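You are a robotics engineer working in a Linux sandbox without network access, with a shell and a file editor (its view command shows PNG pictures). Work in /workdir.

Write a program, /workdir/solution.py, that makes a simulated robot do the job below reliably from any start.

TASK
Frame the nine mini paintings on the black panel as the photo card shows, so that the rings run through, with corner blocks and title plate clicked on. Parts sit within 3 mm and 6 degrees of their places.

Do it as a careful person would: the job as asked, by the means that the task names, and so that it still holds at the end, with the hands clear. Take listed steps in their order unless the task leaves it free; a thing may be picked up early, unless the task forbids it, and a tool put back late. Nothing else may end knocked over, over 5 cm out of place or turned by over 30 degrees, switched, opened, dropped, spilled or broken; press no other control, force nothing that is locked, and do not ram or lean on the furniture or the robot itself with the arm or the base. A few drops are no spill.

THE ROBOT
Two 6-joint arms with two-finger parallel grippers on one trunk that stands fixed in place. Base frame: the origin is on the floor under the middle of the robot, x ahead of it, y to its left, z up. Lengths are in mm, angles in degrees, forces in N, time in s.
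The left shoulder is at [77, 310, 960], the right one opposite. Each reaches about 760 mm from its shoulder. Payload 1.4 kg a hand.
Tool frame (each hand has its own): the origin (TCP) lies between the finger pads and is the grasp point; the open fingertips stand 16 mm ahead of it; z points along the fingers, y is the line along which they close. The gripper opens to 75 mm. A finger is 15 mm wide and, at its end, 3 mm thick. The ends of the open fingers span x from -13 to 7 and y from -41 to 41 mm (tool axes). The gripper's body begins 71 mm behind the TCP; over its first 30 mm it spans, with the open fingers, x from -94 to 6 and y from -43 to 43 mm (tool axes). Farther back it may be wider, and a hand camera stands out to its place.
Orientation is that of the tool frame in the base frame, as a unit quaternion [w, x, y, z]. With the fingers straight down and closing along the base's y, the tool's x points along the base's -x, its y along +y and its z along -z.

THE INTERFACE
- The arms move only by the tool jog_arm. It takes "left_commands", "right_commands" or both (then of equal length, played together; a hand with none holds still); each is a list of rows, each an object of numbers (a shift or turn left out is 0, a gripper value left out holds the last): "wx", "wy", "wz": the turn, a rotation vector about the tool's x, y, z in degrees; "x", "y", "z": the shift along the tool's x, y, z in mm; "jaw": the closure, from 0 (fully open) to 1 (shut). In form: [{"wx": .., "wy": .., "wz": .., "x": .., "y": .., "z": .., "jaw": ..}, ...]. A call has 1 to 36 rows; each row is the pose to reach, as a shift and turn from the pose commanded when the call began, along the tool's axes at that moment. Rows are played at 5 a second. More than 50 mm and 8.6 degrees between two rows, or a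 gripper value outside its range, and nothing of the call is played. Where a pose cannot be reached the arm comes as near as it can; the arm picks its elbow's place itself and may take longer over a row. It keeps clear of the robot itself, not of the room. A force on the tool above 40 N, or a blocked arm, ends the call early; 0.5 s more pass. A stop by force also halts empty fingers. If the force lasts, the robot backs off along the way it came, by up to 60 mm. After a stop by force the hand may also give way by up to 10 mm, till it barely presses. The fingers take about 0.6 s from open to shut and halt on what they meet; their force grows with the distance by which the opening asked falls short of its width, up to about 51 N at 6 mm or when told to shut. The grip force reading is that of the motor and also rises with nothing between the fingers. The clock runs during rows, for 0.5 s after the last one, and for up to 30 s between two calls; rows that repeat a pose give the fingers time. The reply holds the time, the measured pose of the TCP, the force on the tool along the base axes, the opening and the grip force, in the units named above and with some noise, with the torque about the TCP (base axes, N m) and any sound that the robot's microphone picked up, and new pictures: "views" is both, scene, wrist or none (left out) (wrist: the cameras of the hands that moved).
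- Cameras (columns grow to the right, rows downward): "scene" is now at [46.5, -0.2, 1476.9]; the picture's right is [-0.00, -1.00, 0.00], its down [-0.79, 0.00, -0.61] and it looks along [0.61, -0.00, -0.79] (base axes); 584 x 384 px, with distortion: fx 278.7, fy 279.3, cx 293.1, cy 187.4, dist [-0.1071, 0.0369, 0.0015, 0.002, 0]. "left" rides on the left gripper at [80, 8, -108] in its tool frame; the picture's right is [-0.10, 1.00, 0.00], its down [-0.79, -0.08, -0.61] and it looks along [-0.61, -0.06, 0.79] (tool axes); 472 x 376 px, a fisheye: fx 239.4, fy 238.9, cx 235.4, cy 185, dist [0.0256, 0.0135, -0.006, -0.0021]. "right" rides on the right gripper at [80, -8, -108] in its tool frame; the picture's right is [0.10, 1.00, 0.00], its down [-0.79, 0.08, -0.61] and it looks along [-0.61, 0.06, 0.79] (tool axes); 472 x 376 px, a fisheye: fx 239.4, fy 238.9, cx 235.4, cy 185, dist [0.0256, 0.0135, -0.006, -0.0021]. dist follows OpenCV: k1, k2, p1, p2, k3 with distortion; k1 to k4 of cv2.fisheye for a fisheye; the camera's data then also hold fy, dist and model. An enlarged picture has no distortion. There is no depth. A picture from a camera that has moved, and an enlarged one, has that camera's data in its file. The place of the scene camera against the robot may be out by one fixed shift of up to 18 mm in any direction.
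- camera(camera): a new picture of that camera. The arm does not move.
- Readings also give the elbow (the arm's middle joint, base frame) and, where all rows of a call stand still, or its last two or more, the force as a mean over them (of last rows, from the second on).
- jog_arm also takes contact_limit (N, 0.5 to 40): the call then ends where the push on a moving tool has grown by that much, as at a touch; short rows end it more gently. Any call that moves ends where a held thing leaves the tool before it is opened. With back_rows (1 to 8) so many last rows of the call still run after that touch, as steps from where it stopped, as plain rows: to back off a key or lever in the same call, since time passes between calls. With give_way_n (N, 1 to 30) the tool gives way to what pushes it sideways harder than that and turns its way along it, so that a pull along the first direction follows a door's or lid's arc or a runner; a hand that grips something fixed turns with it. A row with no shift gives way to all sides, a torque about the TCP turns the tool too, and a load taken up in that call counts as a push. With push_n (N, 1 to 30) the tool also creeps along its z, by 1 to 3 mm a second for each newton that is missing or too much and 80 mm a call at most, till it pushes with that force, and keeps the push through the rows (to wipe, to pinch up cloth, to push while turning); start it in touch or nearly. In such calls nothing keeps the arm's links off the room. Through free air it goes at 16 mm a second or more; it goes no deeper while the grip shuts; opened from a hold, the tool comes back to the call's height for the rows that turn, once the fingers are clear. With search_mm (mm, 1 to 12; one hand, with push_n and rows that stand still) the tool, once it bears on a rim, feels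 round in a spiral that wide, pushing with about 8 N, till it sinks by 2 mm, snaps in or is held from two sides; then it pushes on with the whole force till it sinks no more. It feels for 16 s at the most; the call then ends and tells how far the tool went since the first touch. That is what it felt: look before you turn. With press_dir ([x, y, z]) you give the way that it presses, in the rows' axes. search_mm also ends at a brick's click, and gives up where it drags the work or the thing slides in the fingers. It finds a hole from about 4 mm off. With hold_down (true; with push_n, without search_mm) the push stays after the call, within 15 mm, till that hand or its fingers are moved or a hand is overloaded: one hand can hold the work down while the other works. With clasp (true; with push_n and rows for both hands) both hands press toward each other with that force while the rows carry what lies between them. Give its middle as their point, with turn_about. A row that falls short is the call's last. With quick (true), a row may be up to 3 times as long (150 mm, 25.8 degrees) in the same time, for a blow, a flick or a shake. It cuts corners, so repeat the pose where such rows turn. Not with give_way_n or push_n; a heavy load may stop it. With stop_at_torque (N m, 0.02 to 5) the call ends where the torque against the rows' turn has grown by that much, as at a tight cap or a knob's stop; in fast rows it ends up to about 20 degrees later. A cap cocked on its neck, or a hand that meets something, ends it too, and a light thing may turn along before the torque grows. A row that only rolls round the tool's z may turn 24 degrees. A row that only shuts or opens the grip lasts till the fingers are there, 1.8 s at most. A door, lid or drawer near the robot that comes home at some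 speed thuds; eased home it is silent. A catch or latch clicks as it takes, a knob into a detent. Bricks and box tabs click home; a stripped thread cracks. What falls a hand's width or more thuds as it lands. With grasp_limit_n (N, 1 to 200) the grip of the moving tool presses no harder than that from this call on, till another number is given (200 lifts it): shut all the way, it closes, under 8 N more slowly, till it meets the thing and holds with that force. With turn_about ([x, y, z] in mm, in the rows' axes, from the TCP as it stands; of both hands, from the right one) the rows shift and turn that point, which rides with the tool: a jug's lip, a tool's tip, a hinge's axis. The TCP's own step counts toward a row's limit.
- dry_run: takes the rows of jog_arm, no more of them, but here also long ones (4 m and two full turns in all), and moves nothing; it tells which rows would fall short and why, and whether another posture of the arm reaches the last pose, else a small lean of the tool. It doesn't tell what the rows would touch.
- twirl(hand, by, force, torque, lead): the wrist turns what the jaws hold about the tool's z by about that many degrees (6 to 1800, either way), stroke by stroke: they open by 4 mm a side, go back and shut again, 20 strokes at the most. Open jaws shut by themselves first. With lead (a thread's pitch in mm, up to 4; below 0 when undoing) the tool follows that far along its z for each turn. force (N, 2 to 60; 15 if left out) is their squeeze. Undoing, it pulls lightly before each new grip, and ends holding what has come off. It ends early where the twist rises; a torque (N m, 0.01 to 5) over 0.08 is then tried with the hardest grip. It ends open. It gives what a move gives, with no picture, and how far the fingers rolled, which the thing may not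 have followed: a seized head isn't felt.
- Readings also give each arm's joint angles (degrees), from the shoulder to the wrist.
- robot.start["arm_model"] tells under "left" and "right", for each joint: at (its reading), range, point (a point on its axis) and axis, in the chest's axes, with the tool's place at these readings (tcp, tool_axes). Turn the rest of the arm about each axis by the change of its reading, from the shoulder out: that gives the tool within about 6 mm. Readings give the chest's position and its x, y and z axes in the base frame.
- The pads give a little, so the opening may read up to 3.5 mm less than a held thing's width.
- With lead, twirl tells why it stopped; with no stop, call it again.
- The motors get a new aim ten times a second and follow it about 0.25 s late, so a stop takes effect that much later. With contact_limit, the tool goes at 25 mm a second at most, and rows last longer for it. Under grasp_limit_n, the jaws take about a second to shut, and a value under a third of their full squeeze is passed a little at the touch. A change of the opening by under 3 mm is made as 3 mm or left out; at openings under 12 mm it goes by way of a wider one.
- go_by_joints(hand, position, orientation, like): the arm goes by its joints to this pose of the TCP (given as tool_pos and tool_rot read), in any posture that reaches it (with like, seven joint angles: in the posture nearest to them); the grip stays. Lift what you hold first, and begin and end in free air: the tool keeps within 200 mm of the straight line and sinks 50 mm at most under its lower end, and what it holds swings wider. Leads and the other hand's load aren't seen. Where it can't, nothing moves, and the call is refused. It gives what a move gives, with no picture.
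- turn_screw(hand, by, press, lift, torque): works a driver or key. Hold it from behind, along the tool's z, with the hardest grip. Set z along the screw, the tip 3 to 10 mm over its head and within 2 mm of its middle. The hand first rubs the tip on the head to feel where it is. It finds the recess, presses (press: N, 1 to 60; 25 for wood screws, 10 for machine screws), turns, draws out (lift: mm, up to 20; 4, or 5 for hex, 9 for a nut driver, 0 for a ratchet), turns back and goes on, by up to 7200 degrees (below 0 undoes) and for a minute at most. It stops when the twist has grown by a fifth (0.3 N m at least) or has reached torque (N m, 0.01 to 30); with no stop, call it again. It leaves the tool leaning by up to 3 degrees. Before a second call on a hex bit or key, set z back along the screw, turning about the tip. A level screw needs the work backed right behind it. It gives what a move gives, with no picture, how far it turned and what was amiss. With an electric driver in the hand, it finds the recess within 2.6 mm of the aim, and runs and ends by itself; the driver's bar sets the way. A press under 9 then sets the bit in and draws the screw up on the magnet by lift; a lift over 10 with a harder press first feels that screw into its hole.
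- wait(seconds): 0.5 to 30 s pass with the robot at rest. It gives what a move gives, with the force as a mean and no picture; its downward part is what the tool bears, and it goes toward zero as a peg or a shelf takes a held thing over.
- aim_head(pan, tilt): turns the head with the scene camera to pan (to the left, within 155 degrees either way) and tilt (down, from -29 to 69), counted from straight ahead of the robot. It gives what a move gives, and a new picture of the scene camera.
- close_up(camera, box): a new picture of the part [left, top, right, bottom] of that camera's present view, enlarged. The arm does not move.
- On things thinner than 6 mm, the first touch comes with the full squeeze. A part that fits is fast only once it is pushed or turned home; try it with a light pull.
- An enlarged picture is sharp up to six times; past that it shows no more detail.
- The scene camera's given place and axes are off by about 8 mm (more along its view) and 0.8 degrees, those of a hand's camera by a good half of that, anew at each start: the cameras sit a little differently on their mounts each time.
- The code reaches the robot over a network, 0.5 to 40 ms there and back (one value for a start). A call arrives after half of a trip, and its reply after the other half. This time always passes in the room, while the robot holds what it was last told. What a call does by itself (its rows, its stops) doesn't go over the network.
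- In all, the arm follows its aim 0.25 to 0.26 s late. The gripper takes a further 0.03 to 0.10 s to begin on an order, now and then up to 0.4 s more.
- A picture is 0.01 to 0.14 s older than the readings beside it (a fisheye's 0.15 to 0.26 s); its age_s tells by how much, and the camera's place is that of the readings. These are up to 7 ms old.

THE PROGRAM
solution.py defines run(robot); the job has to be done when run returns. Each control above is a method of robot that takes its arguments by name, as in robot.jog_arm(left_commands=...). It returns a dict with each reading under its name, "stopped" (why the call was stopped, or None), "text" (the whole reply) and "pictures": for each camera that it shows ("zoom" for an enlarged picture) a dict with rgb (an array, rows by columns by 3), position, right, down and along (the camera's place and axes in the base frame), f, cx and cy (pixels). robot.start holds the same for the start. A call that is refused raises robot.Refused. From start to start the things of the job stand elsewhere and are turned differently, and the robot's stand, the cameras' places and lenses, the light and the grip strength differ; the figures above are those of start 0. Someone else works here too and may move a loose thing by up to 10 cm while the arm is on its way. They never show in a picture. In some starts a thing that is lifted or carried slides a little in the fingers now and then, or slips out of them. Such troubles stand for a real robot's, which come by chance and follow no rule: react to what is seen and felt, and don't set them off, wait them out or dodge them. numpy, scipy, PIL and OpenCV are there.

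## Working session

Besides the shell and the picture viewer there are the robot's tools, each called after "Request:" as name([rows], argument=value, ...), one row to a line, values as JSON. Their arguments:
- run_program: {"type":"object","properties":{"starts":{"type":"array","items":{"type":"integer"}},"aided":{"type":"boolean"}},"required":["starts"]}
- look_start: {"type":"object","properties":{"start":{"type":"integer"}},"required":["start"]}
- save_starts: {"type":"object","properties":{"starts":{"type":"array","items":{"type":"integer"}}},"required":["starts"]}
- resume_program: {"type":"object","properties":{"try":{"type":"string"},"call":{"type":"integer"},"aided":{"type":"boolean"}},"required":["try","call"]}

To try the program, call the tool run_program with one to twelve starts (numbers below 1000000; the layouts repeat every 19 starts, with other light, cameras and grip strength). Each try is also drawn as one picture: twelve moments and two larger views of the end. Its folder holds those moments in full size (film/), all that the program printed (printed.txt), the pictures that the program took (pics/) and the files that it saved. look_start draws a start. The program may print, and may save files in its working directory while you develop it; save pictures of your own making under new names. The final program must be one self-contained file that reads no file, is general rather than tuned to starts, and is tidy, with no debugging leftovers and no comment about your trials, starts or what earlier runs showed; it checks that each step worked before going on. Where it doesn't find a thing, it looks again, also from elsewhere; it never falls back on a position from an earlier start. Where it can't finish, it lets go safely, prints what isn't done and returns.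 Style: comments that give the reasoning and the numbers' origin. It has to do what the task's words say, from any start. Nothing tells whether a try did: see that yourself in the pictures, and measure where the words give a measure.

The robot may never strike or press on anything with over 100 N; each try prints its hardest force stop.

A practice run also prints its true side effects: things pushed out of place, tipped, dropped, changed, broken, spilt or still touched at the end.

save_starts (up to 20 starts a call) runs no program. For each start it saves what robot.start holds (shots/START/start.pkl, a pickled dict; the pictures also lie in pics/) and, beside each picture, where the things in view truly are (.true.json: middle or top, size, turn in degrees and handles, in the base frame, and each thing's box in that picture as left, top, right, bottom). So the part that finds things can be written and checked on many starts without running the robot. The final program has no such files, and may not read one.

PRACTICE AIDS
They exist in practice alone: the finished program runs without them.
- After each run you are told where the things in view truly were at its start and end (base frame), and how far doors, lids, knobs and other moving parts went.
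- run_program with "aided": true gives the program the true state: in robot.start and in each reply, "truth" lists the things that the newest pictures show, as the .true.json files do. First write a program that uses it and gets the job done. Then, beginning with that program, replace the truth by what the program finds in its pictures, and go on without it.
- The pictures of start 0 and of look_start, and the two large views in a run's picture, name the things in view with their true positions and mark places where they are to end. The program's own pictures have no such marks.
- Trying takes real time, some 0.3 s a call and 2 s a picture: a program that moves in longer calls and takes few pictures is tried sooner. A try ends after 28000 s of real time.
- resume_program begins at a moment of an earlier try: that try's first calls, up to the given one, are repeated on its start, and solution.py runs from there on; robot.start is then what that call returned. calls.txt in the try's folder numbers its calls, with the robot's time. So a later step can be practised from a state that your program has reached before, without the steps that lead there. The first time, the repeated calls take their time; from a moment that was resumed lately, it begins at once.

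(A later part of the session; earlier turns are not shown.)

```bash
cd /workdir; cat src/45_bench.py src/55_head.py
```

```text
# ----------------------------------------------------------------------------
# The table and what is on it, as the head's camera shows them.
# ----------------------------------------------------------------------------

def stitched(tiles):
    """One picture from enlarged parts of the same view."""
    f = float(np.median([tile['f'] for tile in tiles]))
    spans = [(np.array([(0, 0), tile['rgb'].shape[1::-1]]) - (tile['cx'], tile['cy'])) / tile['f'] for tile in tiles]
    low, high = np.min(spans, axis=0)[0], np.max(spans, axis=0)[1]
    flat = np.dstack(np.meshgrid(*(np.arange(a, b, 1 / f) for a, b in zip(low, high))))
    image, depth = np.zeros((*flat.shape[:2], 3), np.uint8), np.full(flat.shape[:2], -np.inf)
    for tile in tiles:
        pixels = np.float32(flat * tile['f'] + (tile['cx'], tile['cy']))
        inner = np.minimum(pixels, np.array(tile['rgb'].shape[1::-1]) - 1 - pixels).min(axis=2)
        part = cv2.remap(tile['rgb'], pixels, None, cv2.INTER_CUBIC, borderMode=cv2.BORDER_REPLICATE)
        image[inner > depth], depth = part[inner > depth], np.maximum(depth, inner)
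    return dict(tiles[0], rgb=image, f=f, fy=f, cx=-low[0] * f, cy=-low[1] * f)


def table_grid(level, step):
    """Level points over all that the arms can reach."""
    x, y = np.meshgrid(np.arange(120, 920, step), np.arange(-860, 860, step), indexing='ij')
    return np.dstack([x, y, np.full(x.shape, level)]).astype(float)


def patches(view, evidence, level, size, count, margin=0.0):
    """Level rectangles that hold more of the evidence than the bands beside them: (middle, yaw)."""
    step = float(np.clip(min(size) / 10, 2.5, 5))
    grid = table_grid(level, step)
    pixels = view.project(grid)
    top = sample(cv2.GaussianBlur(np.float32(evidence), (0, 0), 0.4 * step), pixels)[..., 0]
    rows, columns = (2 * round(side / step / 2) + 1 for side in size)
    down, across = (round((side / 2 + margin) / step + 2) for side in size)
    span = math.ceil(math.hypot(*top.shape))
    best, yaws = np.zeros(top.shape, np.float32), np.zeros(top.shape)
    for yaw in np.arange(0, 90 if size[0] == size[1] else 180, 3 if max(size) > 150 else 10):
        warp = cv2.getRotationMatrix2D((top.shape[1] / 2, top.shape[0] / 2), -float(yaw), 1)
        warp[:, 2] += (span - np.array(top.shape[::-1])) / 2
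        turned = cv2.warpAffine(top, warp, (span, span))
        ends, sides = cv2.blur(turned, (columns, 3)), cv2.blur(turned, (3, rows))
        beside = (np.maximum(np.roll(ends, down, 0), np.roll(ends, -down, 0)) * size[1]
                  + np.maximum(np.roll(sides, across, 1), np.roll(sides, -across, 1)) * size[0]) / sum(size)
        response = cv2.warpAffine(cv2.blur(turned, (columns, rows)) - 0.8 * beside, warp, top.shape[::-1],
                                  flags=cv2.WARP_INVERSE_MAP | cv2.INTER_LINEAR)
        yaws[response > best], best = yaw, np.maximum(best, response)
    best[~view.inside(pixels)] = 0
    found = []
    while len(found) < count and best.max() > 0.04:
        peak = np.unravel_index(best.argmax(), best.shape)
        found.append((grid[peak], yaws[peak]))
        local = (grid - grid[peak]) @ rotation((0, 0, yaws[peak]))
        best[(np.abs(local[..., :2]) < np.array(size) / 2 + min(size) / 3).all(axis=2)] = 0
    return found


class Survey:
    """A view of the whole table, with each pixel's evidence for each kind of thing.

    The limits lie between the tints of the materials: redness and yellowness are
    about 0.2 and 0.4 for the boards, 0.3 and 0.55 for the rails, 0.3 and 0.2 for
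    the corner blocks, and 0.2 and 0.85 for the brass.
    """

    def __init__(self, view, level):
        self.view = view
        smooth = cv2.GaussianBlur(view.image, (0, 0), 0.8)
        colours = sample(smooth, view.project(table_grid(level, 8)[25:85, 45:170])).reshape(-1, 3)
        red, yellow, light = tints(colours, 100)
        # The table's grey fills most of the view; the rest is warmer or darker.
        plain = (red + yellow < np.median(red + yellow)) & (light > np.percentile(light, 30))
        self.grey = np.median(colours[plain], axis=0)
        red, yellow, light = tints(smooth, self.grey)
        dark = ramp(light, -0.3, -0.6)
        paint = np.max([ramp(-red, 0.06, 0.2), ramp(-yellow, 0.06, 0.2), ramp(red, 0.5, 0.65) * (1 - dark),
                        ramp(yellow - 3 * red, 0.3, 0.6), ramp(red - 2 * yellow, 0.2, 0.35) * (1 - dark)], axis=0)
        self.dark = dark
        self.wood = ramp(red + yellow, 0.15, 0.4) * (1 - dark)
        self.evidence = {
            PAINTING: paint,
            PLATE: ramp(yellow - red, 0.3, 0.55) * ramp(red, -0.1, 0) * (1 - dark),
            CORNER: dark * ramp(red, 0.08, 0.18) * ramp(yellow - red, 0.2, 0.1),
            RAIL: ramp(red + yellow, 0.1, 1.1) * ramp(yellow - red, -0.05, 0.1) * (1 - paint)}

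    def share(self, kind, frame):
        """The mean evidence within a part's outline."""
        covered = self.view.outline(kind.shape, frame)
        return float(self.evidence[kind][covered].mean()) if covered.any() else 0.0

    def search(self, shape, frames, reach, count):
        """The best of these poses, each slid over the level by up to `reach` (x, y) to meet edges."""
        found, grid = [], np.array(list(itertools.product(*(np.arange(-r, r + 1, 2.0) for r in reach), [0])))
        for frame in frames:
            moves = grid @ rotation((0, 0, heading(frame[:3, 0]))).T
            scores = moved_scores(self.view, shape, frame, moves)
            found.append((scores.max(), shift(*moves[scores.argmax()]) @ frame))
        return [frame for _, frame in sorted(found, key=lambda item: -item[0])[:count]]


def levelled(frame):
    return pose(rotation(turn_onto(frame[:3, 2], Z_AXIS)) @ frame[:3, :3], frame[:3, 3])


def find_panel(survey, shape, level, doubt):
    """The panel's fit, when its face is within `doubt` of that level."""
    eye, fits = survey.view.camera[:3, 3], []
    tilt = 2.0 if doubt else 0.2
    for middle, yaw in patches(survey.view, survey.dark, level, (256, 288), 3):
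        places = [middle + (middle - eye) * rise / (middle[2] - eye[2]) for rise in np.arange(-doubt, doubt + 1, 15)]
        frames = [shift(*place) @ turn(z=yaw + extra) @ shift(y=16) for place in places for extra in range(0, 360, 90)]
        fits += [refine(shape, frame, [survey.view], [20, 20, 1 + doubt, tilt, tilt, 5])
                 for frame in survey.search(shape, frames, (30, 30), 3)]
        if max((fit.support for fit in fits), default=0) > 0.7:
            break
    return max(fits, key=lambda fit: fit.support, default=Fit(None))


def find_edge(survey, level, panel):
    """The table's near edge, as a frame whose x points onto the table."""
    best = (-1, None)
    for yaw in np.arange(-12, 12.1, 0.5):
        frame = shift(*panel[:2, 3], level) @ turn(z=yaw)
        x, y = np.meshgrid(np.arange(-120, -480, -1.0), np.arange(-400, 401, 10.0), indexing='ij')
        points = transform(frame, np.dstack([x, y, 0 * x]))
        light = np.log(sample(survey.view.image, survey.view.project(points))[..., 2] + 10)
        # In blue the grey top is much lighter than its wooden rim and the floor.
        drop = np.percentile(light[:-3] - light[3:], 30, axis=1)
        if drop.max() > best[0]:
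            best = (drop.max(), frame @ shift(x[np.argmax(drop > 0.7 * drop.max()), 0]))
    return best[1]


class Terrain:
    """A map, in cells of 1 mm, of how high the things stand. Each solid counts as flat-topped."""

    CORNER, SIZE = np.array([60, -900]), (960, 1800)

    def __init__(self, things, level):
        self.maps = {0: np.full(self.SIZE, level, np.float32)}
        hulls = [transform(frame, solid.hull()) for shape, frame in things for solid in shape.solids]
        for hull in sorted(hulls, key=lambda points: points[:, 2].max()):
            outline = cv2.convexHull(np.int32(np.round((hull[:, :2] - self.CORNER)[:, ::-1] * 8)))
            cv2.fillConvexPoly(self.maps[0], outline, float(hull[:, 2].max()), shift=3)

    def at(self, points, margin=0):
        """The greatest height within `margin` of each point; below zero, the least."""
        if margin not in self.maps:
            size = 2 * abs(margin) + 1
            kernel = cv2.getStructuringElement(cv2.MORPH_ELLIPSE if size < 12 else cv2.MORPH_RECT, (size, size))
            self.maps[margin] = (cv2.dilate if margin > 0 else cv2.erode)(self.maps[0], kernel)
        cells = np.clip(np.round(points[..., :2] - self.CORNER).astype(int), 0, np.array(self.SIZE) - 1)
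        return self.maps[margin][cells[..., 0], cells[..., 1]]

    def gap(self, points, margin=0):
        """How far the lowest of the points is above the things."""
        return (points[..., 2] - self.at(points, margin)).min(axis=-1)

    def rest(self, kind, frame, margin=0):
        """The pose in which a part comes to lie here: its middle as low as can be."""
        for _ in range(3):
            points, middle = transform(frame, kind.skin), transform(frame, kind.middle)
            heights = self.at(points, margin)
            if np.ptp(heights) < 0.5:
                break
            arms = np.column_stack([np.ones(len(points)), points[:, :2] - middle[:2]])
            rise, along_x, along_y = linprog([1, 0, 0], -arms, points[:, 2] - heights,
                                             bounds=[(None, None), *[(-0.2, 0.2)] * 2]).x
            frame = shift(z=rise) @ turn_about(np.degrees([along_y, -along_x, 0]), middle) @ frame
        return shift(z=-self.gap(transform(frame, kind.skin), margin)) @ frame


class Bench:
    """The table, the things that stay on it, and the parts."""

    OVERHANG = 25   # of the panel over the table's edge: no more than its rim, which is 17 to the pegs

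    def __init__(self, survey, panel, card):
        self.panel, self.card, self.grey = panel, card, survey.grey
        self.level = panel[2, 3] - PANEL_THICKNESS
        self.edge = find_edge(survey, self.level, panel)
        self.stand = card.obstacle(self.level)
        self.boards, self.parts = [], []
        self.misses = []    # kinds and places for which a hand has looked in vain
        self.find_boards(survey)
        sides = np.vstack([transform(frame, shape.corners) for shape, frame in self.fixtures()])[:, 1]
        self.span = [sides.min(), sides.max()]

    def find_boards(self, survey):
        fits = []
        for middle, yaw in patches(survey.view, survey.wood * self.on_table(survey), self.level + 9, (260, 300), 4):
            frames = [shift(*middle[:2], self.level) @ turn(z=yaw + extra) for extra in (-3, 0, 3)]
            fits += [refine(BOARD, frame, [survey.view], [10, 10, 1, 0.1, 0.1, 5])
                     for frame in survey.search(BOARD, frames, (24, 24), 1)]
        self.boards = [shift(*fit.pose[:2, 3], self.level) @ turn(z=heading(fit.pose[:3, 0]))
                       for fit in sorted(fits, key=lambda fit: -fit.support)[:2] if fit.support > 0.45]

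    def on_table(self, survey):
        """The pixels in which a part may show: not the floor, and not the card."""
        view = survey.view
        floor = Shape(block(600, 3000, 0, 1, (-302, 0)))
        return ~view.outline(floor, self.edge) & ~view.outline(*self.stand)

    def fixtures(self):
        return [(PANEL, self.panel), self.stand] + [(BOARD, frame) for frame in self.boards]

    def things(self, *left_out):
        return self.fixtures() + [(part.shape, part.pose) for part in self.lying() if part not in left_out]

    def terrain(self, *left_out):
        return Terrain(self.things(*left_out), self.level)

    def from_edge(self, points):
        return (points - self.edge[:3, 3]) @ self.edge[:3, 0]

    def within(self, points, margin):
        """Which points are sure to be on the table: its sides lie beyond all that has been seen on it."""
        return (self.from_edge(points) > margin) & (points[..., 1] > self.span[0]) & (points[..., 1] < self.span[1])

    def on_panel(self, part):
        return PANEL.solids[0].distance(transform(inverse(self.panel), part.middle()[None]) * (1, 1, 0))[0] < 1

    def lying(self):
        return [part for part in self.parts if not part.grip]

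    def loose(self):
        return [part for part in self.lying() if part.seat is None]

    def strays(self):
        return [part for part in self.loose() if self.on_panel(part)]

    def open_seats(self, part):
        """The seats that a part may take now. A corner block's cap covers the ends of two rails."""
        def taken(kind):
            return {other.seat for other in self.parts if other.kind is kind}

        def covered(seat):
            points = transform(self.panel @ part.kind.seats[seat], part.kind.skin)
            return any(other.shape.distance(transform(inverse(other.pose), points)).min() < 12
                       for other in self.strays() if other is not part)

        seats = [part.cell] if part.kind is PAINTING else range(len(part.kind.seats))
        return [seat for seat in seats if seat not in taken(part.kind) and not covered(seat)
                and (part.kind is not CORNER or {seat, (seat - 1) % 4} <= taken(RAIL))]

    def near_seats(self, part):
        """The open seats on the robot's half of the panel's rim."""
        return [seat for seat in self.open_seats(part) if part.kind is not PAINTING
                and (self.panel[:3, :3] @ part.kind.seats[seat][:3, 3]) @ self.edge[:3, 0] < 50]

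    def claim_seat(self, part):
        """Takes a part that is found on a seat as seated. A hand has yet to look at it."""
        for seat, yaw in itertools.product(self.open_seats(part), range(0, 360, part.kind.same)):
            frame = self.panel @ part.kind.seats[seat] @ turn(z=yaw)
            distance, angle = apart(frame, part.pose)
            if distance < 4 and angle < 6:
                part.seat, part.pose = seat, frame

    def assembly(self, *left_out):
        """The panel with what sits on it. The parts have some play, so their edges count less."""
        solids = [solid.moved(part.kind.seats[part.seat], 0.4) for part in self.parts
                  if part.seat is not None and part not in left_out for solid in part.shape.solids]
        return Shape(*PANEL.solids, *solids)

    def move_panel(self, frame):
        for part in self.lying():
            if self.on_panel(part):
                part.pose = frame @ inverse(self.panel) @ part.pose
        self.panel = frame

    def station(self):
        """Where the panel is to lie for the work, and the room that it sweeps on the way there.

        The hands reach all seats upright once the middle pad is 410 mm ahead of the
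        robot. For that its rim may jut over the table's edge.
        """
        corners = transform(self.panel, PANEL.solids[0].hull()[:4])
        inward, sideways, _ = self.edge[:3, :3].T
        pull = min(self.from_edge(corners).min() + self.OVERHANG, self.panel[0, 3] - 410)
        ground = Terrain([(BOARD, frame) for frame in self.boards], self.level)
        rim = transform(self.panel, Shape(PANEL.solids[0]).skin(10))
        while pull > 20:
            for aside in sorted(range(-40, 41, 5), key=abs):
                move = aside * sideways - pull * inward
                if ground.at(rim + move, 8).max() < self.level + 1:
                    outline = cv2.convexHull(np.float32(np.vstack([corners, corners + move])[:, :2]))[:, 0]
                    rings = [np.column_stack([outline, np.full(len(outline), self.level + z)]) for z in (0, 40)]
                    return shift(*move) @ self.panel, Shape(Solid(rings, rounding=5))
            pull -= 10
        return None, None

    @staticmethod
    def lyings_near(survey, ground, kind, middle, yaw):
        """Poses of a part in a patch, for each way in which it can lie there."""
        eye, frames = survey.view.camera[:3, 3], []
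        for lying in kind.lyings:
            if kind is RAIL:
                yaws = yaw + np.array([-1.5, 0, 1.5])
            elif kind is PLATE:
                yaws = yaw + np.arange(-10, 11, 5)
            else:
                yaws = np.arange(0, 90 if abs(lying[2, 2]) > 0.9 else 360, 10)
            for extra in yaws:
                frame = turn(z=extra) @ lying @ shift(*-kind.middle)
                height = ground.at(middle) - transform(frame, kind.skin)[:, 2].min()
                place = eye + (middle - eye) * (height - eye[2]) / (middle[2] - eye[2])
                frames.append(shift(*place) @ frame)
        return frames

    def fit_part(self, survey, ground, kind, frames):
        """The best fit of a part from these rough poses, and a score for it."""
        reach = {RAIL: (36, 14), PAINTING: (20, 20)}.get(kind, (10, 10))
        fits, tried, others = [], [], self.things()
        for frame in survey.search(kind.shape, frames, reach, 4):
            sight = unit(transform(frame, kind.middle) - survey.view.camera[:3, 3])
            for margin in (-4, 4):
                guess = ground.rest(kind, frame, margin)
                rise = (transform(guess, kind.middle) - transform(frame, kind.middle))[2]
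                guess = shift(*sight[:2] * rise / sight[2]) @ guess
                if any(d < 1.5 and a < 2 for d, a in (apart(guess, other) for other in tried)):
                    continue
                tried.append(guess)
                tilt = 0.4 if apart(guess, frame)[1] < 0.5 else 3.0
                fit = refine(kind.shape, guess, [survey.view], [5, 5, tilt, tilt, tilt, 8], others,
                             reaches=(5, 3, 3), pivot=transform(guess, kind.middle))
                fits.append((self.score(survey, kind, fit) * self.credit(kind, fit.pose), fit))
        return max(fits, key=lambda item: item[0], default=(0, None))

    def score(self, survey, kind, fit):
        if kind is PAINTING:
            return fit.support * ramp(self.card.likeness(survey.view, fit.pose, survey.grey).max(), 0.5, 0.9)
        return fit.support * ramp(survey.share(kind, fit.pose), 0.1, 0.45)

    def credit(self, kind, frame):
        return 0.7 ** sum(other is kind and length(place - transform(frame, kind.middle)) < 20 for other, place in self.misses)

    def find_parts(self, survey):
        """Looks for the parts that are missing from the list."""
        known = len(self.parts)
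        for kind in KINDS:
            missing = len(kind.seats) - sum(part.kind is kind for part in self.parts)
            if not missing:
                continue
            free = self.on_table(survey)
            for part in self.lying():
                free &= ~survey.view.outline(part.shape, part.pose)
            size, margin = {RAIL: ((195, 24), 6), CORNER: ((38, 38), 8), PLATE: ((80, 22), 2)}.get(kind, ((54, 54), 2))
            level, ground = self.level + 5 + kind.middle[2], self.terrain()
            found = [self.fit_part(survey, ground, kind, self.lyings_near(survey, ground, kind, middle, yaw))
                     for middle, yaw in patches(survey.view, survey.evidence[kind] * free, level, size, missing + 4, margin)]
            for score, fit in sorted(found, key=lambda item: -item[0]):
                if missing and score > 0.3:
                    part = Part(kind, fit.pose)
                    if all(other.shape.distance(transform(inverse(other.pose), part.middle()[None]))[0] > 6
                           for other in self.lying()):
                        self.parts.append(part)
                        self.span = [min(self.span[0], fit.pose[1, 3]), max(self.span[1], fit.pose[1, 3])]
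                        missing -= 1
        self.name_paintings(survey)
        for part in reversed(self.parts[known:]):  # the rails, found last, claim their seats before the blocks
            if part.kind is not PAINTING:
                self.identify(survey.view, part)
            self.claim_seat(part)

    def review(self, survey):
        """Follows the panel, keeps the parts that are still where they were, and looks for the others."""
        assembly = self.assembly()
        fits = [refine(assembly, frame, [survey.view], [10, 10, 0.5, 0.1, 0.1, 3])
                for frame in survey.search(assembly, [self.panel @ turn(z=yaw) for yaw in (-4, -2, 0, 2, 4)], (16, 16), 2)]
        fit = max(fits, key=lambda fit: fit.support, default=Fit(None))
        if fit.support < 0.55:
            fit = find_panel(survey, assembly, self.panel[2, 3], 0)
        if fit.support > 0.45:
            self.move_panel(shift(*fit.pose[:2, 3], self.panel[2, 3]) @ turn(z=heading(fit.pose[:3, 0])))
        for part in self.lying():
            if not survey.view.inside(survey.view.project(part.middle()), 20):
                continue
            fit = refine(part.shape, part.pose, [survey.view], [4, 4, 0.5, 0.5, 0.5, 5], self.things(part), (5, 3, 3))
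            if part.seat is not None:
                part.home &= part.looks > 2 or self.seems_home(survey, part, fit)
            elif self.score(survey, part.kind, fit) * self.credit(part.kind, fit.pose) > 0.55:
                part.pose = fit.pose
            else:
                self.parts.remove(part)
        self.find_parts(survey)

    def seems_home(self, survey, part, fit):
        """Whether a seated part looks right from the head, to which a raised part seems shifted."""
        if part.kind is PAINTING:
            likeness = self.card.likeness(survey.view, part.pose, survey.grey)
            if likeness[part.cell, 0] < likeness.max() - 0.02:
                return False
        distance, angle = apart(fit.pose, part.pose)
        return self.score(survey, part.kind, fit) > 0.3 and distance < 2.5 and angle < 4

    def name_paintings(self, survey):
        """Gives each new painting its cell of the card, and turns its frame the way the card has it."""
        new = [part for part in self.parts if part.kind is PAINTING and part.cell is None]
        cells = sorted(set(range(len(CELLS))) - {part.cell for part in self.parts})
        if new:
            likeness = np.array([self.card.likeness(survey.view, part.pose, survey.grey)[cells] for part in new])
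            for index, choice in zip(*linear_sum_assignment(likeness.max(axis=2), maximize=True)):
                new[index].cell = cells[choice]
                new[index].pose = new[index].pose @ turn(z=90 * likeness[index, choice].argmax())

    def identify(self, view, part):
        """Turns a part's pose to suit its picture, title or holes. Tells whether it was right before."""
        before, cell = part.pose, part.cell
        if part.kind is PAINTING:
            # Glare on the varnish lowers every likeness, so only a clear difference counts.
            likeness = self.card.likeness(view, before, (150, 150, 150))
            if likeness.max() > max(0.85, likeness[cell].max() + 0.08):
                part.cell = int(likeness.max(axis=1).argmax())
                self.parts = [other for other in self.parts if other is part or other.cell != part.cell]
            if likeness[part.cell].max() > max(0.8, likeness[part.cell, 0] + 0.05):
                part.pose = before @ turn(z=90 * likeness[part.cell].argmax())
        elif part.kind is PLATE:
            if self.card.title_match(view, before @ turn(z=180)) > self.card.title_match(view, before) + 0.1:
                part.pose = before @ turn(z=180)
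        elif part.kind is RAIL:
            flipped = before @ shift(z=RAIL.size[2]) @ turn(y=180)
            if self.holes_show(view, part, flipped) > self.holes_show(view, part, before):
                part.pose = flipped
        return part.pose is before and part.cell == cell

    def holes_show(self, view, rail, frame):
        """Above zero if the rail's holes are seen where this pose has them, below if not; zero if out of sight."""
        if frame[:3, 2] @ unit(frame[:3, 3] - view.camera[:3, 3]) < 0.25:
            return 0.0
        fit = refine(HOLES, frame, [view], [2, 2, 2, 0.5, 0.5, 0.5], self.things(rail), reaches=(5, 3))
        return fit.support - 0.4 if fit.count else 0.0
# ----------------------------------------------------------------------------
# The head. All places are kept in the frame of its camera, levelled on the panel.
# ----------------------------------------------------------------------------

class Head:
    TILT = 54           # the table's whole depth is then in view, and so is the card
    TABLE_LEVEL = 750   # a first guess at the panel's face, good to 45 mm

    def __init__(self, robot):
        self.robot, self.pan, self.correction = robot, None, np.eye(4)

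    def aim(self, pan):
        if pan != self.pan:
            self.pan, self.picture = pan, self.robot.aim_head(pan=pan, tilt=self.TILT)['pictures']['scene']

    def view(self, picture):
        return View(picture, given_pose(picture) @ self.correction)

    def enlarged(self, points, border=0):
        view = self.view(self.picture)
        box = box_around(view.project(points), border, view, least=40)
        return self.robot.close_up(camera='scene', box=box)['pictures']['zoom']

    def survey(self, level, pan=0):
        """The table in six enlarged tiles, which show three times as much detail as the plain picture."""
        self.aim(pan)
        camera = self.view(self.picture).camera
        tiles = [self.enlarged(transform(camera, 500 * (rectangle(0.72, 0.46, 1, (x, y)))))
                 for y in (-0.1, 0.32) for x in (-0.66, 0, 0.66)]
        return Survey(self.view(stitched(tiles)), level)

    def read_card(self):
        """The card, found in the plain picture and read from an enlarged one; or None."""
        picture = self.robot.camera(camera='scene')['pictures']['scene']
        lens = np.array([[picture['f'], 0, picture['cx']], [0, picture['f'], picture['cy']], [0, 0, 1]])
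        straight = cv2.undistort(picture['rgb'], lens, np.array(picture['dist']))
        rough = Card.find(self.view(dict(picture, rgb=straight, model=None)))
        return rough and (Card.find(self.view(self.enlarged(transform(rough.frame, Card.DRAWING), 10))) or rough)

    def first_look(self):
        """The bench with its parts. If the panel or the card is not seen ahead, the head turns."""
        for pan in (0, 20, -20):
            survey = self.survey(self.TABLE_LEVEL, pan)
            fit = find_panel(survey, PANEL, self.TABLE_LEVEL, 45)
            if fit.support < 0.5:
                continue
            camera = survey.view.camera
            righting = turn_about(turn_onto(fit.pose[:3, 2], Z_AXIS), camera[:3, 3])
            self.correction = self.correction @ inverse(camera) @ righting @ camera
            survey.view.camera = righting @ camera
            card = self.read_card()
            if card:
                bench = Bench(survey, righting @ fit.pose, card)
                bench.find_parts(survey)
                return bench
        return None
```

```bash
cd /workdir; cat src/50_plan.py; cat dev/dbg.py; cat dev/ts.sh dev/tr.sh
```

```text
# ----------------------------------------------------------------------------
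# Planning: which hand takes a part how, and where it has to be set down on
# the way. Costs are in rough units of risk; a fresh grip costs REGRIP.
# ----------------------------------------------------------------------------

REGRIP = 4.0
HOVER = 40.0            # a hand has to reach this far above each grip, too
LEANS = np.arange(-40, 56, 5)
CORNER_DROP = 4.0       # a corner block is let go this high, as the fingertips come down on the rails


class Grasp:
    """A tool pose in a thing's frame. A lean above zero lowers the camera."""

    def __init__(self, frame, width, lean, cost=0.0, fit_to_seat=True):
        self.frame, self.width, self.lean, self.cost, self.fit_to_seat = frame, width, lean, cost, fit_to_seat


def pinch(height, depth, floor, lean):
    """The tool with its tips `depth` past a point on the z axis, but no lower than `floor`."""
    sin, cos = abs(math.sin(math.radians(lean))), math.cos(math.radians(lean))
    half = (FINGER_FRONT - FINGER[-1][1]) / 2
    if cos > 0.3:
        depth = min(depth, (height - floor - half * sin) / cos)
    return shift(z=height) @ turn(y=180 - lean) @ shift(half - FINGER_FRONT, 0, depth - FINGER_TIP)


def all_grasps():
    """Grips across the middle for exact work, and off the middle for things at the end of the reach."""
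    grasps = {kind: [] for kind in KINDS}
    for lean in LEANS:
        for yaw, (offset, floor, cost) in itertools.product((0, 90, 180, 270), ((0, 4, 0), (0, 9, 2), (-16, 4, 2))):
            frame = turn(z=yaw) @ shift(offset) @ pinch(9.5, 7, floor, lean)
            grasps[PAINTING].append(Grasp(frame, 50, lean, cost, offset == 0))
        for yaw, offset in itertools.product((0, 180), (0, -26, 26)):
            frame = turn(z=yaw) @ shift(offset) @ pinch(7.5, 5, 2.5, lean)
            grasps[PLATE].append(Grasp(frame, 22, lean, abs(offset) / 12, offset == 0))
        # 25 mm off the middle of a rail, its near end comes into the camera's view.
        for yaw, offset in itertools.product((0, 180), (-80, -55, -25, 15, 55, 80)):
            frame = turn(z=yaw) @ shift(offset) @ pinch(19, 6, 10, lean)
            cost = abs(offset + 25) / 50 + (offset / 60) ** 2
            grasps[RAIL].append(Grasp(frame, 20, lean, cost))
            if abs(lean) <= 30 and lean % 10 == 0:  # for a rail on its side, or upside down
                along = turn(z=yaw) @ shift(offset)
                sideways = shift(z=13) @ turn(x=-90) @ along @ pinch(6, 4, 0.5, lean)
                grasps[RAIL] += [Grasp(sideways, 26, lean, cost, False),
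                                 Grasp(turn(x=180) @ along @ pinch(-4, 5, -10, lean), 20, lean, cost, False)]
    for lean, yaw in itertools.product(range(-175, 181, 5), (0, 90, 180, 270)):
        if lean % 10 == 0 or abs(lean) < 60:
            grasps[CORNER].append(Grasp(turn(z=yaw) @ pinch(30.75, 9, 0, lean), 34, lean, 0, False))
        if -15 <= lean <= 35:  # the camera sees the stem, and the tips stay high enough over the rails
            grasps[CORNER].append(Grasp(turn(z=yaw) @ pinch(30.75, 9, 22.5, lean), 34, lean, 0.1))
        if 30 <= lean < 60:
            grasps[CORNER].append(Grasp(turn(z=yaw) @ shift(-10) @ pinch(30.75, 9, 0, lean), 34, lean, 1.5, False))
    return grasps


GRASPS = all_grasps()


@functools.lru_cache(maxsize=None)
def hand_points(opening):
    """The fingers' ends, whose place is well known, and the rest of the hand."""
    points = gripper_points(opening)
    return points[points[:, 2] > -30], points[points[:, 2] <= -30]


def clear_of(terrain, tools, opening, margin):
    """Whether the hand can come down to these poses. Its body needs more room than its tips."""
    tips, body = (transform(tools, points) for points in hand_points(round(opening)))
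    return (terrain.gap(tips, margin) > 0) & (terrain.gap(body, 3 + 3 * margin) > 4 * margin)


def crowding(terrain, tools, width):
    """Nothing where 8 mm are free beside each finger, too much where there are not even 3."""
    return np.where(clear_of(terrain, tools, width + 6, 1), 1.2 * ~clear_of(terrain, tools, width + 16, 3), np.inf)


def angles_to(tools, other):
    return np.degrees(np.arccos(np.clip(((tools[..., :3, :3] * other[:3, :3]).sum(axis=(-1, -2)) - 1) / 2, -1, 1)))


def strain(arm, tools):
    """The cost of these poses for an arm: near its limits it cannot correct its aim."""
    read = shift(*-arm.errors[10:13]) @ tools
    room = np.minimum(Posture(arm.base, read).room, Posture(arm.base, shift(z=HOVER) @ read).room + 2)
    lean = np.degrees(np.arccos(np.clip(-tools[..., 2, 2], -1, 1)))
    costs = np.where(room < 3, np.inf, np.maximum(14 - room, 0) ** 2 / 40 + (lean / 30) ** 2)
    for failure in arm.failures:  # what has failed is not the first choice again
        near = np.linalg.norm(tools[..., :2, 3] - failure[:2, 3], axis=-1) < 25
        costs = costs + near * (0.7 + 1.5 * (angles_to(tools, failure) < 15))
    return costs


def grasp_costs(arms, terrain, frame, grasps):
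    """The cost of each grasp on a thing at this pose, one row for each arm."""
    tools = frame @ np.array([grasp.frame for grasp in grasps])
    costs = np.array([strain(arm, tools) for arm in arms])
    widths = np.array([grasp.width for grasp in grasps])
    for width in set(widths):
        some = np.flatnonzero((widths == width) & (costs < np.inf).any(axis=0))
        costs[:, some] += crowding(terrain, tools[some], width)
    return costs


class Step:
    """One pick and put, or one nudge. The goal is given in the panel's frame if it is a seat."""

    def __init__(self, cost, part, arm=None, grasp=None, goal=None, seat=None, rest=None, push=None):
        self.cost, self.part, self.arm, self.grasp = cost, part, arm, grasp
        self.goal, self.seat, self.rest, self.push = goal, seat, rest, push


class Spots:
    """Level places with room around them, and the ways to set one part down there."""

    def __init__(self, arms, bench, part, kept_free):
        kind, self.arms, self.grasps = part.kind, arms, GRASPS[part.kind]
        self.terrain, taken = bench.terrain(part), Terrain(bench.things(part) + kept_free, bench.level)
        places = table_grid(0, 35).reshape(-1, 3)
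        places = places[bench.within(places, 45) & (places[:, 0] < 640)]
        self.held, self.rest, risks = [], [], []
        for (held, rest), yaw in itertools.product(kind.drops, range(0, 360, 30)):
            room = 0 if np.allclose(held, rest) else 2.5  # for the finger under a part that is to tip over
            held, rest = (self.grounded(kind, turn(z=yaw) @ frame) for frame in (held, rest))
            points = places[:, None] + transform(held, kind.skin[::3])
            level = taken.at(points, -6).min(axis=1)
            fine = ((taken.at(points, 9).max(axis=1) < level + 0.5) & (level < bench.level + BOARD_THICKNESS + 0.5)
                    & bench.within(points, 12).all(axis=1))
            for (x, y, _), z in zip(places[fine], level[fine]):
                self.held.append(shift(x, y, z + room) @ held)
                self.rest.append(shift(x, y, z) @ rest)
                # Tipping over is less sure than setting down, and by the edge a slip ends on the floor.
                risks.append(REGRIP * (2 if room else 1) + max(110 - bench.from_edge(self.rest[-1][:3, 3]), 0) / 30)
        self.risks = np.float32(risks)
        self.put, self.take = (self.rough_costs(frames) for frames in (self.held, self.rest))
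        self.checked = set()

    @staticmethod
    def grounded(kind, frame):
        frame = frame @ shift(*-kind.middle)
        return shift(z=-transform(frame, kind.skin)[:, 2].min()) @ frame

    def rough_costs(self, frames):
        """Costs by place, arm and grasp, with only the table top in the way."""
        grips = np.array([grasp.frame for grasp in self.grasps])
        bodies = np.array([transform(grasp.frame, hand_points(grasp.width + 6)[1]) for grasp in self.grasps])
        costs = np.full((len(frames), len(self.arms), len(grips)), np.inf, np.float32)
        for tilt, indices in itertools.groupby(range(len(frames)), lambda index: tuple(frames[index][2, :3].round(3))):
            some, able = np.array(list(indices)), np.flatnonzero((bodies @ tilt).min(axis=1) > -20)
            for chunk in np.array_split(some, 1 + len(some) // 400):
                tools = np.array([frames[index] for index in chunk])[:, None] @ grips[able]
                for row, arm in enumerate(self.arms):
                    costs[chunk[:, None], row, able] = strain(arm, tools)
        return costs

    def check(self, index):
        """Puts the true costs of a place in for its rough ones. Tells whether that was done before."""
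        if index in self.checked:
            return True
        self.checked.add(index)
        self.put[index], self.take[index] = (grasp_costs(self.arms, self.terrain, frames[index], self.grasps)
                                             for frames in (self.held, self.rest))
        return False

    def route(self, first, last, stops):
        """The cheapest way with this many stops: its cost, and its first arm, grasp and place.

        `first` and `last` hold the costs of taking the part and of seating it, by arm and
        grasp. Without `last` the way ends at its last stop.
        """
        own = np.array([grasp.cost for grasp in self.grasps], np.float32)
        while self.held:
            ahead, choices = last, []
            for _ in range(stops):
                takes = self.take + own + (0 if ahead is None else np.float32(ahead))
                takes = takes.reshape(len(takes), -1)
                onward = self.put + (takes.min(axis=1) + self.risks)[:, None, None]
                ahead = onward.min(axis=0)
                choices.append((onward.argmin(axis=0), takes.argmin(axis=1)))
            total = first + ahead
            grip, places = total.argmin(), []
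            if total.min() == np.inf:
                break
            for place_for, grip_for in reversed(choices):
                places.append(place_for.flat[grip])
                grip = grip_for[places[-1]]
            if all([self.check(place) for place in places]):
                return (total.min(), *np.unravel_index(total.argmin(), total.shape), places[0])
        return np.inf, 0, 0, None


class Nudge:
    """A stroke of the shut fingers that moves a part along the table. With a pivot it swings the part."""

    PRESS = 10.0    # sent this much too low, the leaning hand presses with about 3 N

    def __init__(self, tools, way, press, pivot, cost):
        self.tools, self.way, self.press, self.pivot, self.cost = np.array(tools), way, press, pivot, cost
        self.lever = None if pivot is None else np.cross(self.tools[0, :3] @ (0, 0, FINGER_TIP, 1) - pivot, way)[2]
        self.longest = 120 if pivot is None else int(min(120, 0.8 * abs(self.lever)))

    def motion(self, distance):
        if self.pivot is None:
            return shift(*self.way * distance)
        return turn_about((0, 0, math.degrees(distance / self.lever)), self.pivot)


def nudges(part, bearing, terrain):
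    """The strokes for fingers that lean along this bearing.

    Rolled a quarter turn, the camera is clear of the table at any lean, and the hand
    reaches 60 mm farther than it can grip. It draws a part by pressing on its far top
    edge, which also keeps it from toppling, or a flat one by pressing on its top. A long
    part is swung by drawing or pushing one of its ends.
    """
    ahead, aside, _ = rotation((0, 0, bearing)).T
    points, middle = transform(part.pose, part.kind.skin), part.middle()
    across = (points - middle) @ aside
    lengthy = part.kind in (RAIL, PLATE) and np.ptp(across) > 0.8 * part.kind.size[0]
    for share in (0, -0.42, 0.42, -0.25, 0.25) if lengthy else [0]:
        line = share * np.ptp(across)
        under = points[np.abs(across - line) < 8]
        under = under + np.outer(line - (under - middle) @ aside, aside)
        near = under[(under @ ahead).argmin()]
        pivot = points[(across * share).argmin()] if share else None
        hooks, tops, pokes = [], [], []
        for lean, roll in itertools.product(range(20, 66, 5), (-90, 90)):
            axes = turn(z=bearing) @ turn(y=180 - lean)

            def placed(point, thickness, back):
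                return shift(*point) @ axes @ shift(-thickness, 0, back - FINGER_TIP) @ turn(z=roll)

            # A finger is 2.9 mm thick at its tip and tapers by 9 degrees, so 4.2 mm at 8 mm behind it.
            if lean >= 40:
                hooks.append(placed(under[(under @ (axes @ turn(y=-9))[:3, 0]).argmin()], 4.2, 8))
                tops.append(placed((*(near + 14 * ahead)[:2], under[:, 2].max()), 2.9, 0))
            pokes.append(placed((*(near - 10 * ahead)[:2], terrain.at(near) + 2.5), 2.9, 0))
        if abs(share) != 0.25:
            yield Nudge(hooks, -ahead, Nudge.PRESS, pivot, 0)
        if part.kind is PAINTING:
            yield Nudge(tops, -ahead, Nudge.PRESS, pivot, 2)
        if part.kind is not CORNER:
            yield Nudge(pokes, ahead, 0, pivot, 1)


class Planner:
    """The next step for the bench as it stands."""

    def __init__(self, bench, arms, sweep=None):
        self.bench, self.arms, self.kept_free = bench, arms, [(sweep, np.eye(4))] if sweep else []
        self.seatings = {}
        # Seats are judged with the frame finished, so that the order of the work blocks none.
        beside = [(part.shape, part.pose) for part in bench.lying() if not bench.on_panel(part)]
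        seated = [(kind.shape, bench.panel @ seat) for kind in KINDS for seat in kind.seats]
        self.finished = Terrain(bench.fixtures() + beside + seated, bench.level)

    def takings(self, part):
        """The costs of taking a part, by arm and grasp. One that is held has only the grip that it has."""
        grasps = GRASPS[part.kind]
        if part.grip:
            return np.array([[0 if (arm, grasp) == part.grip else np.inf for grasp in grasps] for arm in self.arms])
        return grasp_costs(self.arms, self.bench.terrain(part), part.pose, grasps) + [grasp.cost for grasp in grasps]

    def seating(self, kind, seat):
        """The ways in which a part fits this seat: (costs by arm and grasp, seat, pose)."""
        if (kind, seat) not in self.seatings:
            grasps, lift = GRASPS[kind], shift(z=CORNER_DROP if kind is CORNER else 0)
            # The lower the camera, the flatter it sees the seat.
            extra = [(grasp.lean / (20 if grasp.lean > 0 else 35)) ** 2 if grasp.fit_to_seat and -25 <= grasp.lean <= 35
                     else np.inf for grasp in grasps]
            frames = [kind.seats[seat] @ turn(z=yaw) for yaw in range(0, 360, kind.same)]
            self.seatings[kind, seat] = [
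                (grasp_costs(self.arms, self.finished, lift @ self.bench.panel @ frame, grasps) + extra, seat, frame)
                for frame in frames]
        return self.seatings[kind, seat]

    def endings(self, part, seats):
        return [way for seat in seats for way in self.seating(part.kind, seat)]

    def direct(self, part, seats):
        """The best way to bring a part to one of these seats with one grip."""
        first, best = self.takings(part), Step(np.inf, part)
        for last, seat, frame in self.endings(part, seats):
            total = first + last
            if total.min() < best.cost:
                arm, grasp = np.unravel_index(total.argmin(), total.shape)
                best = Step(total.min(), part, self.arms[arm], GRASPS[part.kind][grasp], frame, seat)
        return best

    def staged(self, part, seats=()):
        """The first step of the best way by places on the table: to one of these seats, or only aside."""
        first, best, aside = self.takings(part), Step(np.inf, part), not seats
        last = None if aside else np.min([costs for costs, _, _ in self.endings(part, seats)], axis=0)
        if first.min() < np.inf and (aside or last.min() < np.inf):
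            spots = Spots(self.arms, self.bench, part, self.kept_free)
            for stops in (1,) if aside else (1, 2, 3):
                if first.min() + stops * REGRIP < best.cost:
                    cost, arm, grasp, place = spots.route(first, last, stops)
                    if cost < best.cost:
                        best = Step(cost, part, self.arms[arm], GRASPS[part.kind][grasp],
                                    spots.held[place], rest=spots.rest[place])
        return best

    def awkwardness(self, part, terrain, frame):
        """The cost of the best grip on a part at this pose. Where there is none, it grows with the reach that lacks."""
        grasps = GRASPS[part.kind]
        costs = grasp_costs(self.arms, terrain, frame, grasps) + [grasp.cost for grasp in grasps]
        tools = frame @ np.array([grasp.frame for grasp in grasps])
        room = max(Posture(arm.base, tools[tools[:, 2, 2] < -0.75]).room.max() for arm in self.arms)
        return min(costs.min(), 15 + max(3 - room, 0) / 2)

    def nudged(self, part):
        """The best way to move a part along the table to where it can be gripped, or nearer to that."""
        terrain, points = self.bench.terrain(part), transform(part.pose, part.kind.skin)
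        best, now = Step(np.inf, part), self.awkwardness(part, terrain, part.pose)
        ground = terrain.at(points).max() + 1
        for nudge in (nudge for bearing in range(-120, 121, 15) for nudge in nudges(part, bearing, terrain)):
            costs = np.array([strain(arm, nudge.tools) for arm in self.arms])
            for distance in range(0, nudge.longest + 1, 10):
                tools, motion = shift(*nudge.way * distance) @ nudge.tools, nudge.motion(distance)
                able = clear_of(terrain, tools, 0, 1) & np.isfinite([strain(arm, tools) for arm in self.arms])
                costs, moved = np.where(able, costs, np.inf), transform(motion, points)
                if (costs.min() >= best.cost or terrain.at(moved, min(distance // 10, 3)).max() > ground
                        or self.bench.from_edge(moved).min() < 20):
                    break
                then = self.awkwardness(part, terrain, motion @ part.pose)
                cost = costs.min() + nudge.cost + then + distance / 60
                if then < now - 1 and cost < best.cost:
                    arm, index = np.unravel_index(costs.argmin(), costs.shape)
                    best = Step(cost, part, self.arms[arm], Grasp(inverse(part.pose) @ nudge.tools[index], 0, 0),
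                                rest=motion @ part.pose, push=(nudge.way * distance, nudge.press))
        return best

    def next_step(self, parts, seats_for, aside=False, limit=np.inf):
        """The cheapest pick and put for one of these parts, or None. The easy ones go first and make room."""
        for step in sorted((self.direct(part, seats_for(part)) for part in parts), key=lambda step: step.cost):
            seats = seats_for(step.part)
            if step.cost > REGRIP + 1 and (seats or aside):
                step = min(step, self.staged(step.part, () if aside else seats), key=lambda step: step.cost)
            if step.cost < limit:
                return step
        return None

    def next_nudge(self, parts):
        step = min(map(self.nudged, parts), key=lambda step: step.cost, default=None)
        return step if step and step.cost < np.inf else None
"""debug wrapper: traces and overlays; solution.py = exec of src + this"""
import os,traceback
np.set_printoptions(suppress=True,linewidth=250,precision=1)
_LOG=[]; _OUT=open('trace.txt','w'); _N=[0]; _T0=time.time()
STD=('clock','left_','right_','left j','right j','chest','head pan')
def _say(*a): print('%4d %5.0f'%(len(_LOG),_CLK[0]),*a,file=_OUT,flush=True)
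_CLK=[0]
def _draw(view,items,others=()):
    im=np.ascontiguousarray(view.image[:,:,::-1].astype(np.uint8))
    for shape,frame in items:
        e=Edges(view,shape,frame,[o for o in others if o[1] is not frame],spacing=7)
        for p,r in zip(e.pixels,e.rim):
            cv2.circle(im,tuple(int(v) for v in np.round(p*16)),14,(0,255,0) if r else (255,0,255),-1,cv2.LINE_AA,4)
    return im
class Rec:
    def __init__(s,robot): s._r=robot; s.start=robot.start; s.Refused=robot.Refused
    def __getattr__(s,n):
        def f(**k):
            r=getattr(s._r,n)(**k); _CLK[0]=r.get('clock',_CLK[0])
            _LOG.append(dict(name=n,args=k,reply={a:b for a,b in r.items() if a!='pictures'}))
            for p in r.get('pictures',{}).values(): p['call']=len(_LOG)
            if n in('jog_arm','wait'):
                ex=[l[:200] for l in r['text'].split('\n') if l and not l.startswith(STD)]
                if ex: _say('   !',ex)
            return r
        return f
_FITS=[]; _refine=refine
def refine(shape,frame,views,spread,others=(),*a,**k):
    f=_refine(shape,frame,views,spread,others,*a,**k); _FITS.append((f,shape,views[0],others)); return f
_vinit=View.__init__
def _vi(s,picture,*a,**k): _vinit(s,picture,*a,**k); s.picture=picture
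View.__init__=_vi
_CASES=[]
def _wrap(cls,name,before=None,after=None):
    old=getattr(cls,name)
    def f(s,*a,**k):
        c=before(s,*a,**k) if before else None
        r=None
        try: r=old(s,*a,**k); return r
        finally:
            if after: after(s,c,r,*a,**k)
    setattr(cls,name,f)
def _best(tag,near=None):
    if not _FITS: return ''
    f,shape,view,others=max(_FITS,key=lambda x:x[0].support) if near is None else min(_FITS,key=lambda x:sum(apart(x[0].pose,near)))
    os.makedirs('ov',exist_ok=True)
    cv2.imwrite('ov/%04d_%s.jpg'%(view.picture.get('call',0),tag),_draw(view,[(shape,f.pose)],others))
    _CASES.append(dict(tag=tag,call=view.picture.get('call',0),pic={k:(cv2.imencode('.png',v)[1] if k=='rgb' else v) for k,v in view.picture.items()},camera=view.camera,pose=f.pose,support=f.support,screens=view.screens if False else None,opening=_LOG and {h:[e for e in _LOG if 'left_grip_width' in e['reply']][-1]['reply'][h+'_grip_width'] for h in('left','right')}))
    return 's%.2f n%d/%d'%(f.support,f.count,len(_FITS))
def _clr(*a,**k): _FITS.clear()
def _tag(shape): return next((k.name[:4] for k in KINDS if k.shape is shape),'panel')
def _b_loc(s,view,shape,frames,*a): _FITS.clear(); return None,s.arm.tool(),frames[0][0]
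_SEEN=[]
def _a_loc(s,c,r,view,shape,frames,*a):
    if r is not None: _SEEN.append(dict(call=len(_LOG),arm=s.arm.name,tag=_tag(shape),reading=s.arm.reading,tool=s.arm.tool(),before=c[1],thing=r,mount=s.arm.mount,load=bool(s.arm.load)))
    _say('  loc',_tag(shape),_best(_tag(shape)),'NONE' if r is None else 'arm %s thing %s'%(twist_between(c[1],s.arm.tool()),twist_between(c[2],r)))
_wrap(Hand,'locate',_b_loc,_a_loc)
def _b_ld(s,p,**k): _FITS.clear(); return s.arm.hold
_wrap(Hand,'find_load',_b_ld,lambda s,c,r,p,**k:_say('  load',_best('hold'+_tag(s.arm.load.shape),s.arm.hold),twist_between(c,s.arm.hold),'w',s.arm.opening))
_wrap(Hand,'look_at_seat',None,lambda s,c,r,g:r is not None and _say('   seat',twist_between(np.eye(4),inverse(s.bench.panel@g)@s.arm.tool()@s.arm.hold),'zmax %.1f'%r[:,2].max()))
def _a_sits(s,c,r,p):
    _FITS[:]=[f for f in _FITS if f[1] is p.shape]
    _say('  SITS',p,r,_best('insp'+_tag(p.shape)),*['%.2f%s'%(f[0].support,twist_between(p.pose,f[0].pose)) for f in _FITS[:3]])
_wrap(Hand,'sits',None,_a_sits)
_wrap(Hand,'press',None,lambda s,c,r,p:_say('  PRESS',p,p.clicked))
_wrap(Hand,'slide_panel',lambda s,st,*a:_say('SLIDE',s.arm.name,s.bench.panel[:3,3],'to',st[:3,3]))
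_wrap(Job,'revisit',lambda s,p:_say('REVISIT',p,p.seat))
_wrap(Bench,'identify',None,lambda s,c,r,v,p:r or _say('  identify changed',p))
_wrap(Bench,'holes_show',None,lambda s,c,r,v,p,f:r and r>-.25 and _say('  holes %.2f'%r))
_HOME=[]
def _a_home(s,c,r,sv,p,fit):
    _HOME.append('%s%d:%.2f/%.1f/%.1f%s'%(p.kind.name[:2],p.seat,s.score(sv,p.kind,fit),*apart(fit.pose,p.pose),'' if r else '!!'))
_wrap(Bench,'seems_home',None,_a_home)
_wrap(Bench,'review',None,lambda s,c,r,sv:(_HOME and _say('  home',*_HOME),_HOME.clear()))
_tinit=Trouble.__init__
def _ti(s,*a): _tinit(s,*a); _say('TROUBLE',*a)
Trouble.__init__=_ti
_wrap(Hand,'lower',None,lambda s,c,r,*a,**k:_say('  lower short',r if r is None else round(r,1),'F',s.arm.force))
_wrap(Hand,'shut',None,lambda s,c,r,w,q:_say('  shut',w,s.arm.opening))
_wrap(Arm,'find_fingers',_clr,lambda s,c,r:_say('mount',s.name,_best('mount'),twist_between(s.mount,inverse(r.pose)@s.mount)))
def _b_step(s,st): _say('STEP',st.part,st.part.pose[:3,3],st.arm.name,'cost %.1f lean %d seat'%(st.cost,st.grasp.lean),st.seat,st.push or st.goal[:3,3],'real %.0f'%(time.time()-_T0))
_wrap(Job,'carry_out',_b_step)
def _a_sv(s,c,r,survey):
    os.makedirs('ov',exist_ok=True); th=s.things(); cv2.imwrite('ov/%04d_survey.jpg'%len(_LOG),_draw(survey.view,th,th)[0:600,60:1620])
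    _say('survey',len(s.parts),'panel',s.panel[:3,3],round(heading(s.panel[:3,0]),1),'edge',s.edge[:3,3])
_wrap(Bench,'find_parts',None,_a_sv)
_run=run
def run(robot):
    try: _run(Rec(robot))
    except Exception: _say(traceback.format_exc()); raise
    finally:
        pickle.dump(dict(log=_LOG,cases=_CASES,seen=_SEEN),open('log.pkl','wb')); _say('END real %.0f'%(time.time()-_T0))
#!/bin/sh
/workdir/dev/tr.sh "$@" | grep -v "^ *[0-9]* [0-9]* \(loc\|load\|lower\|shut\|seat\|home\|mount\) " | grep -v "SITS.*True\|: touch\|heard: snap\|PRESS.*True" | awk '{k=$3 $4 $5 $6 $7; if (k!=p || $3!="!") print; p=k}'
#!/bin/sh
# short trace: tr.sh RUN [lo hi]
awk -v lo=${2:-0} -v hi=${3:-99999} '$1>=lo && $1<=hi' /workdir/runs/$1/trace.txt | sed -e 's/; the commanded pose[^]]*//' -e 's/the force on the tool changed by as much as was asked/touch/' -e 's/out of reach, approached as far as the arm can/REACH/' -e 's/ real [0-9]*$//' -e 's/  */ /g' | cut -c1-${W:-170}
```

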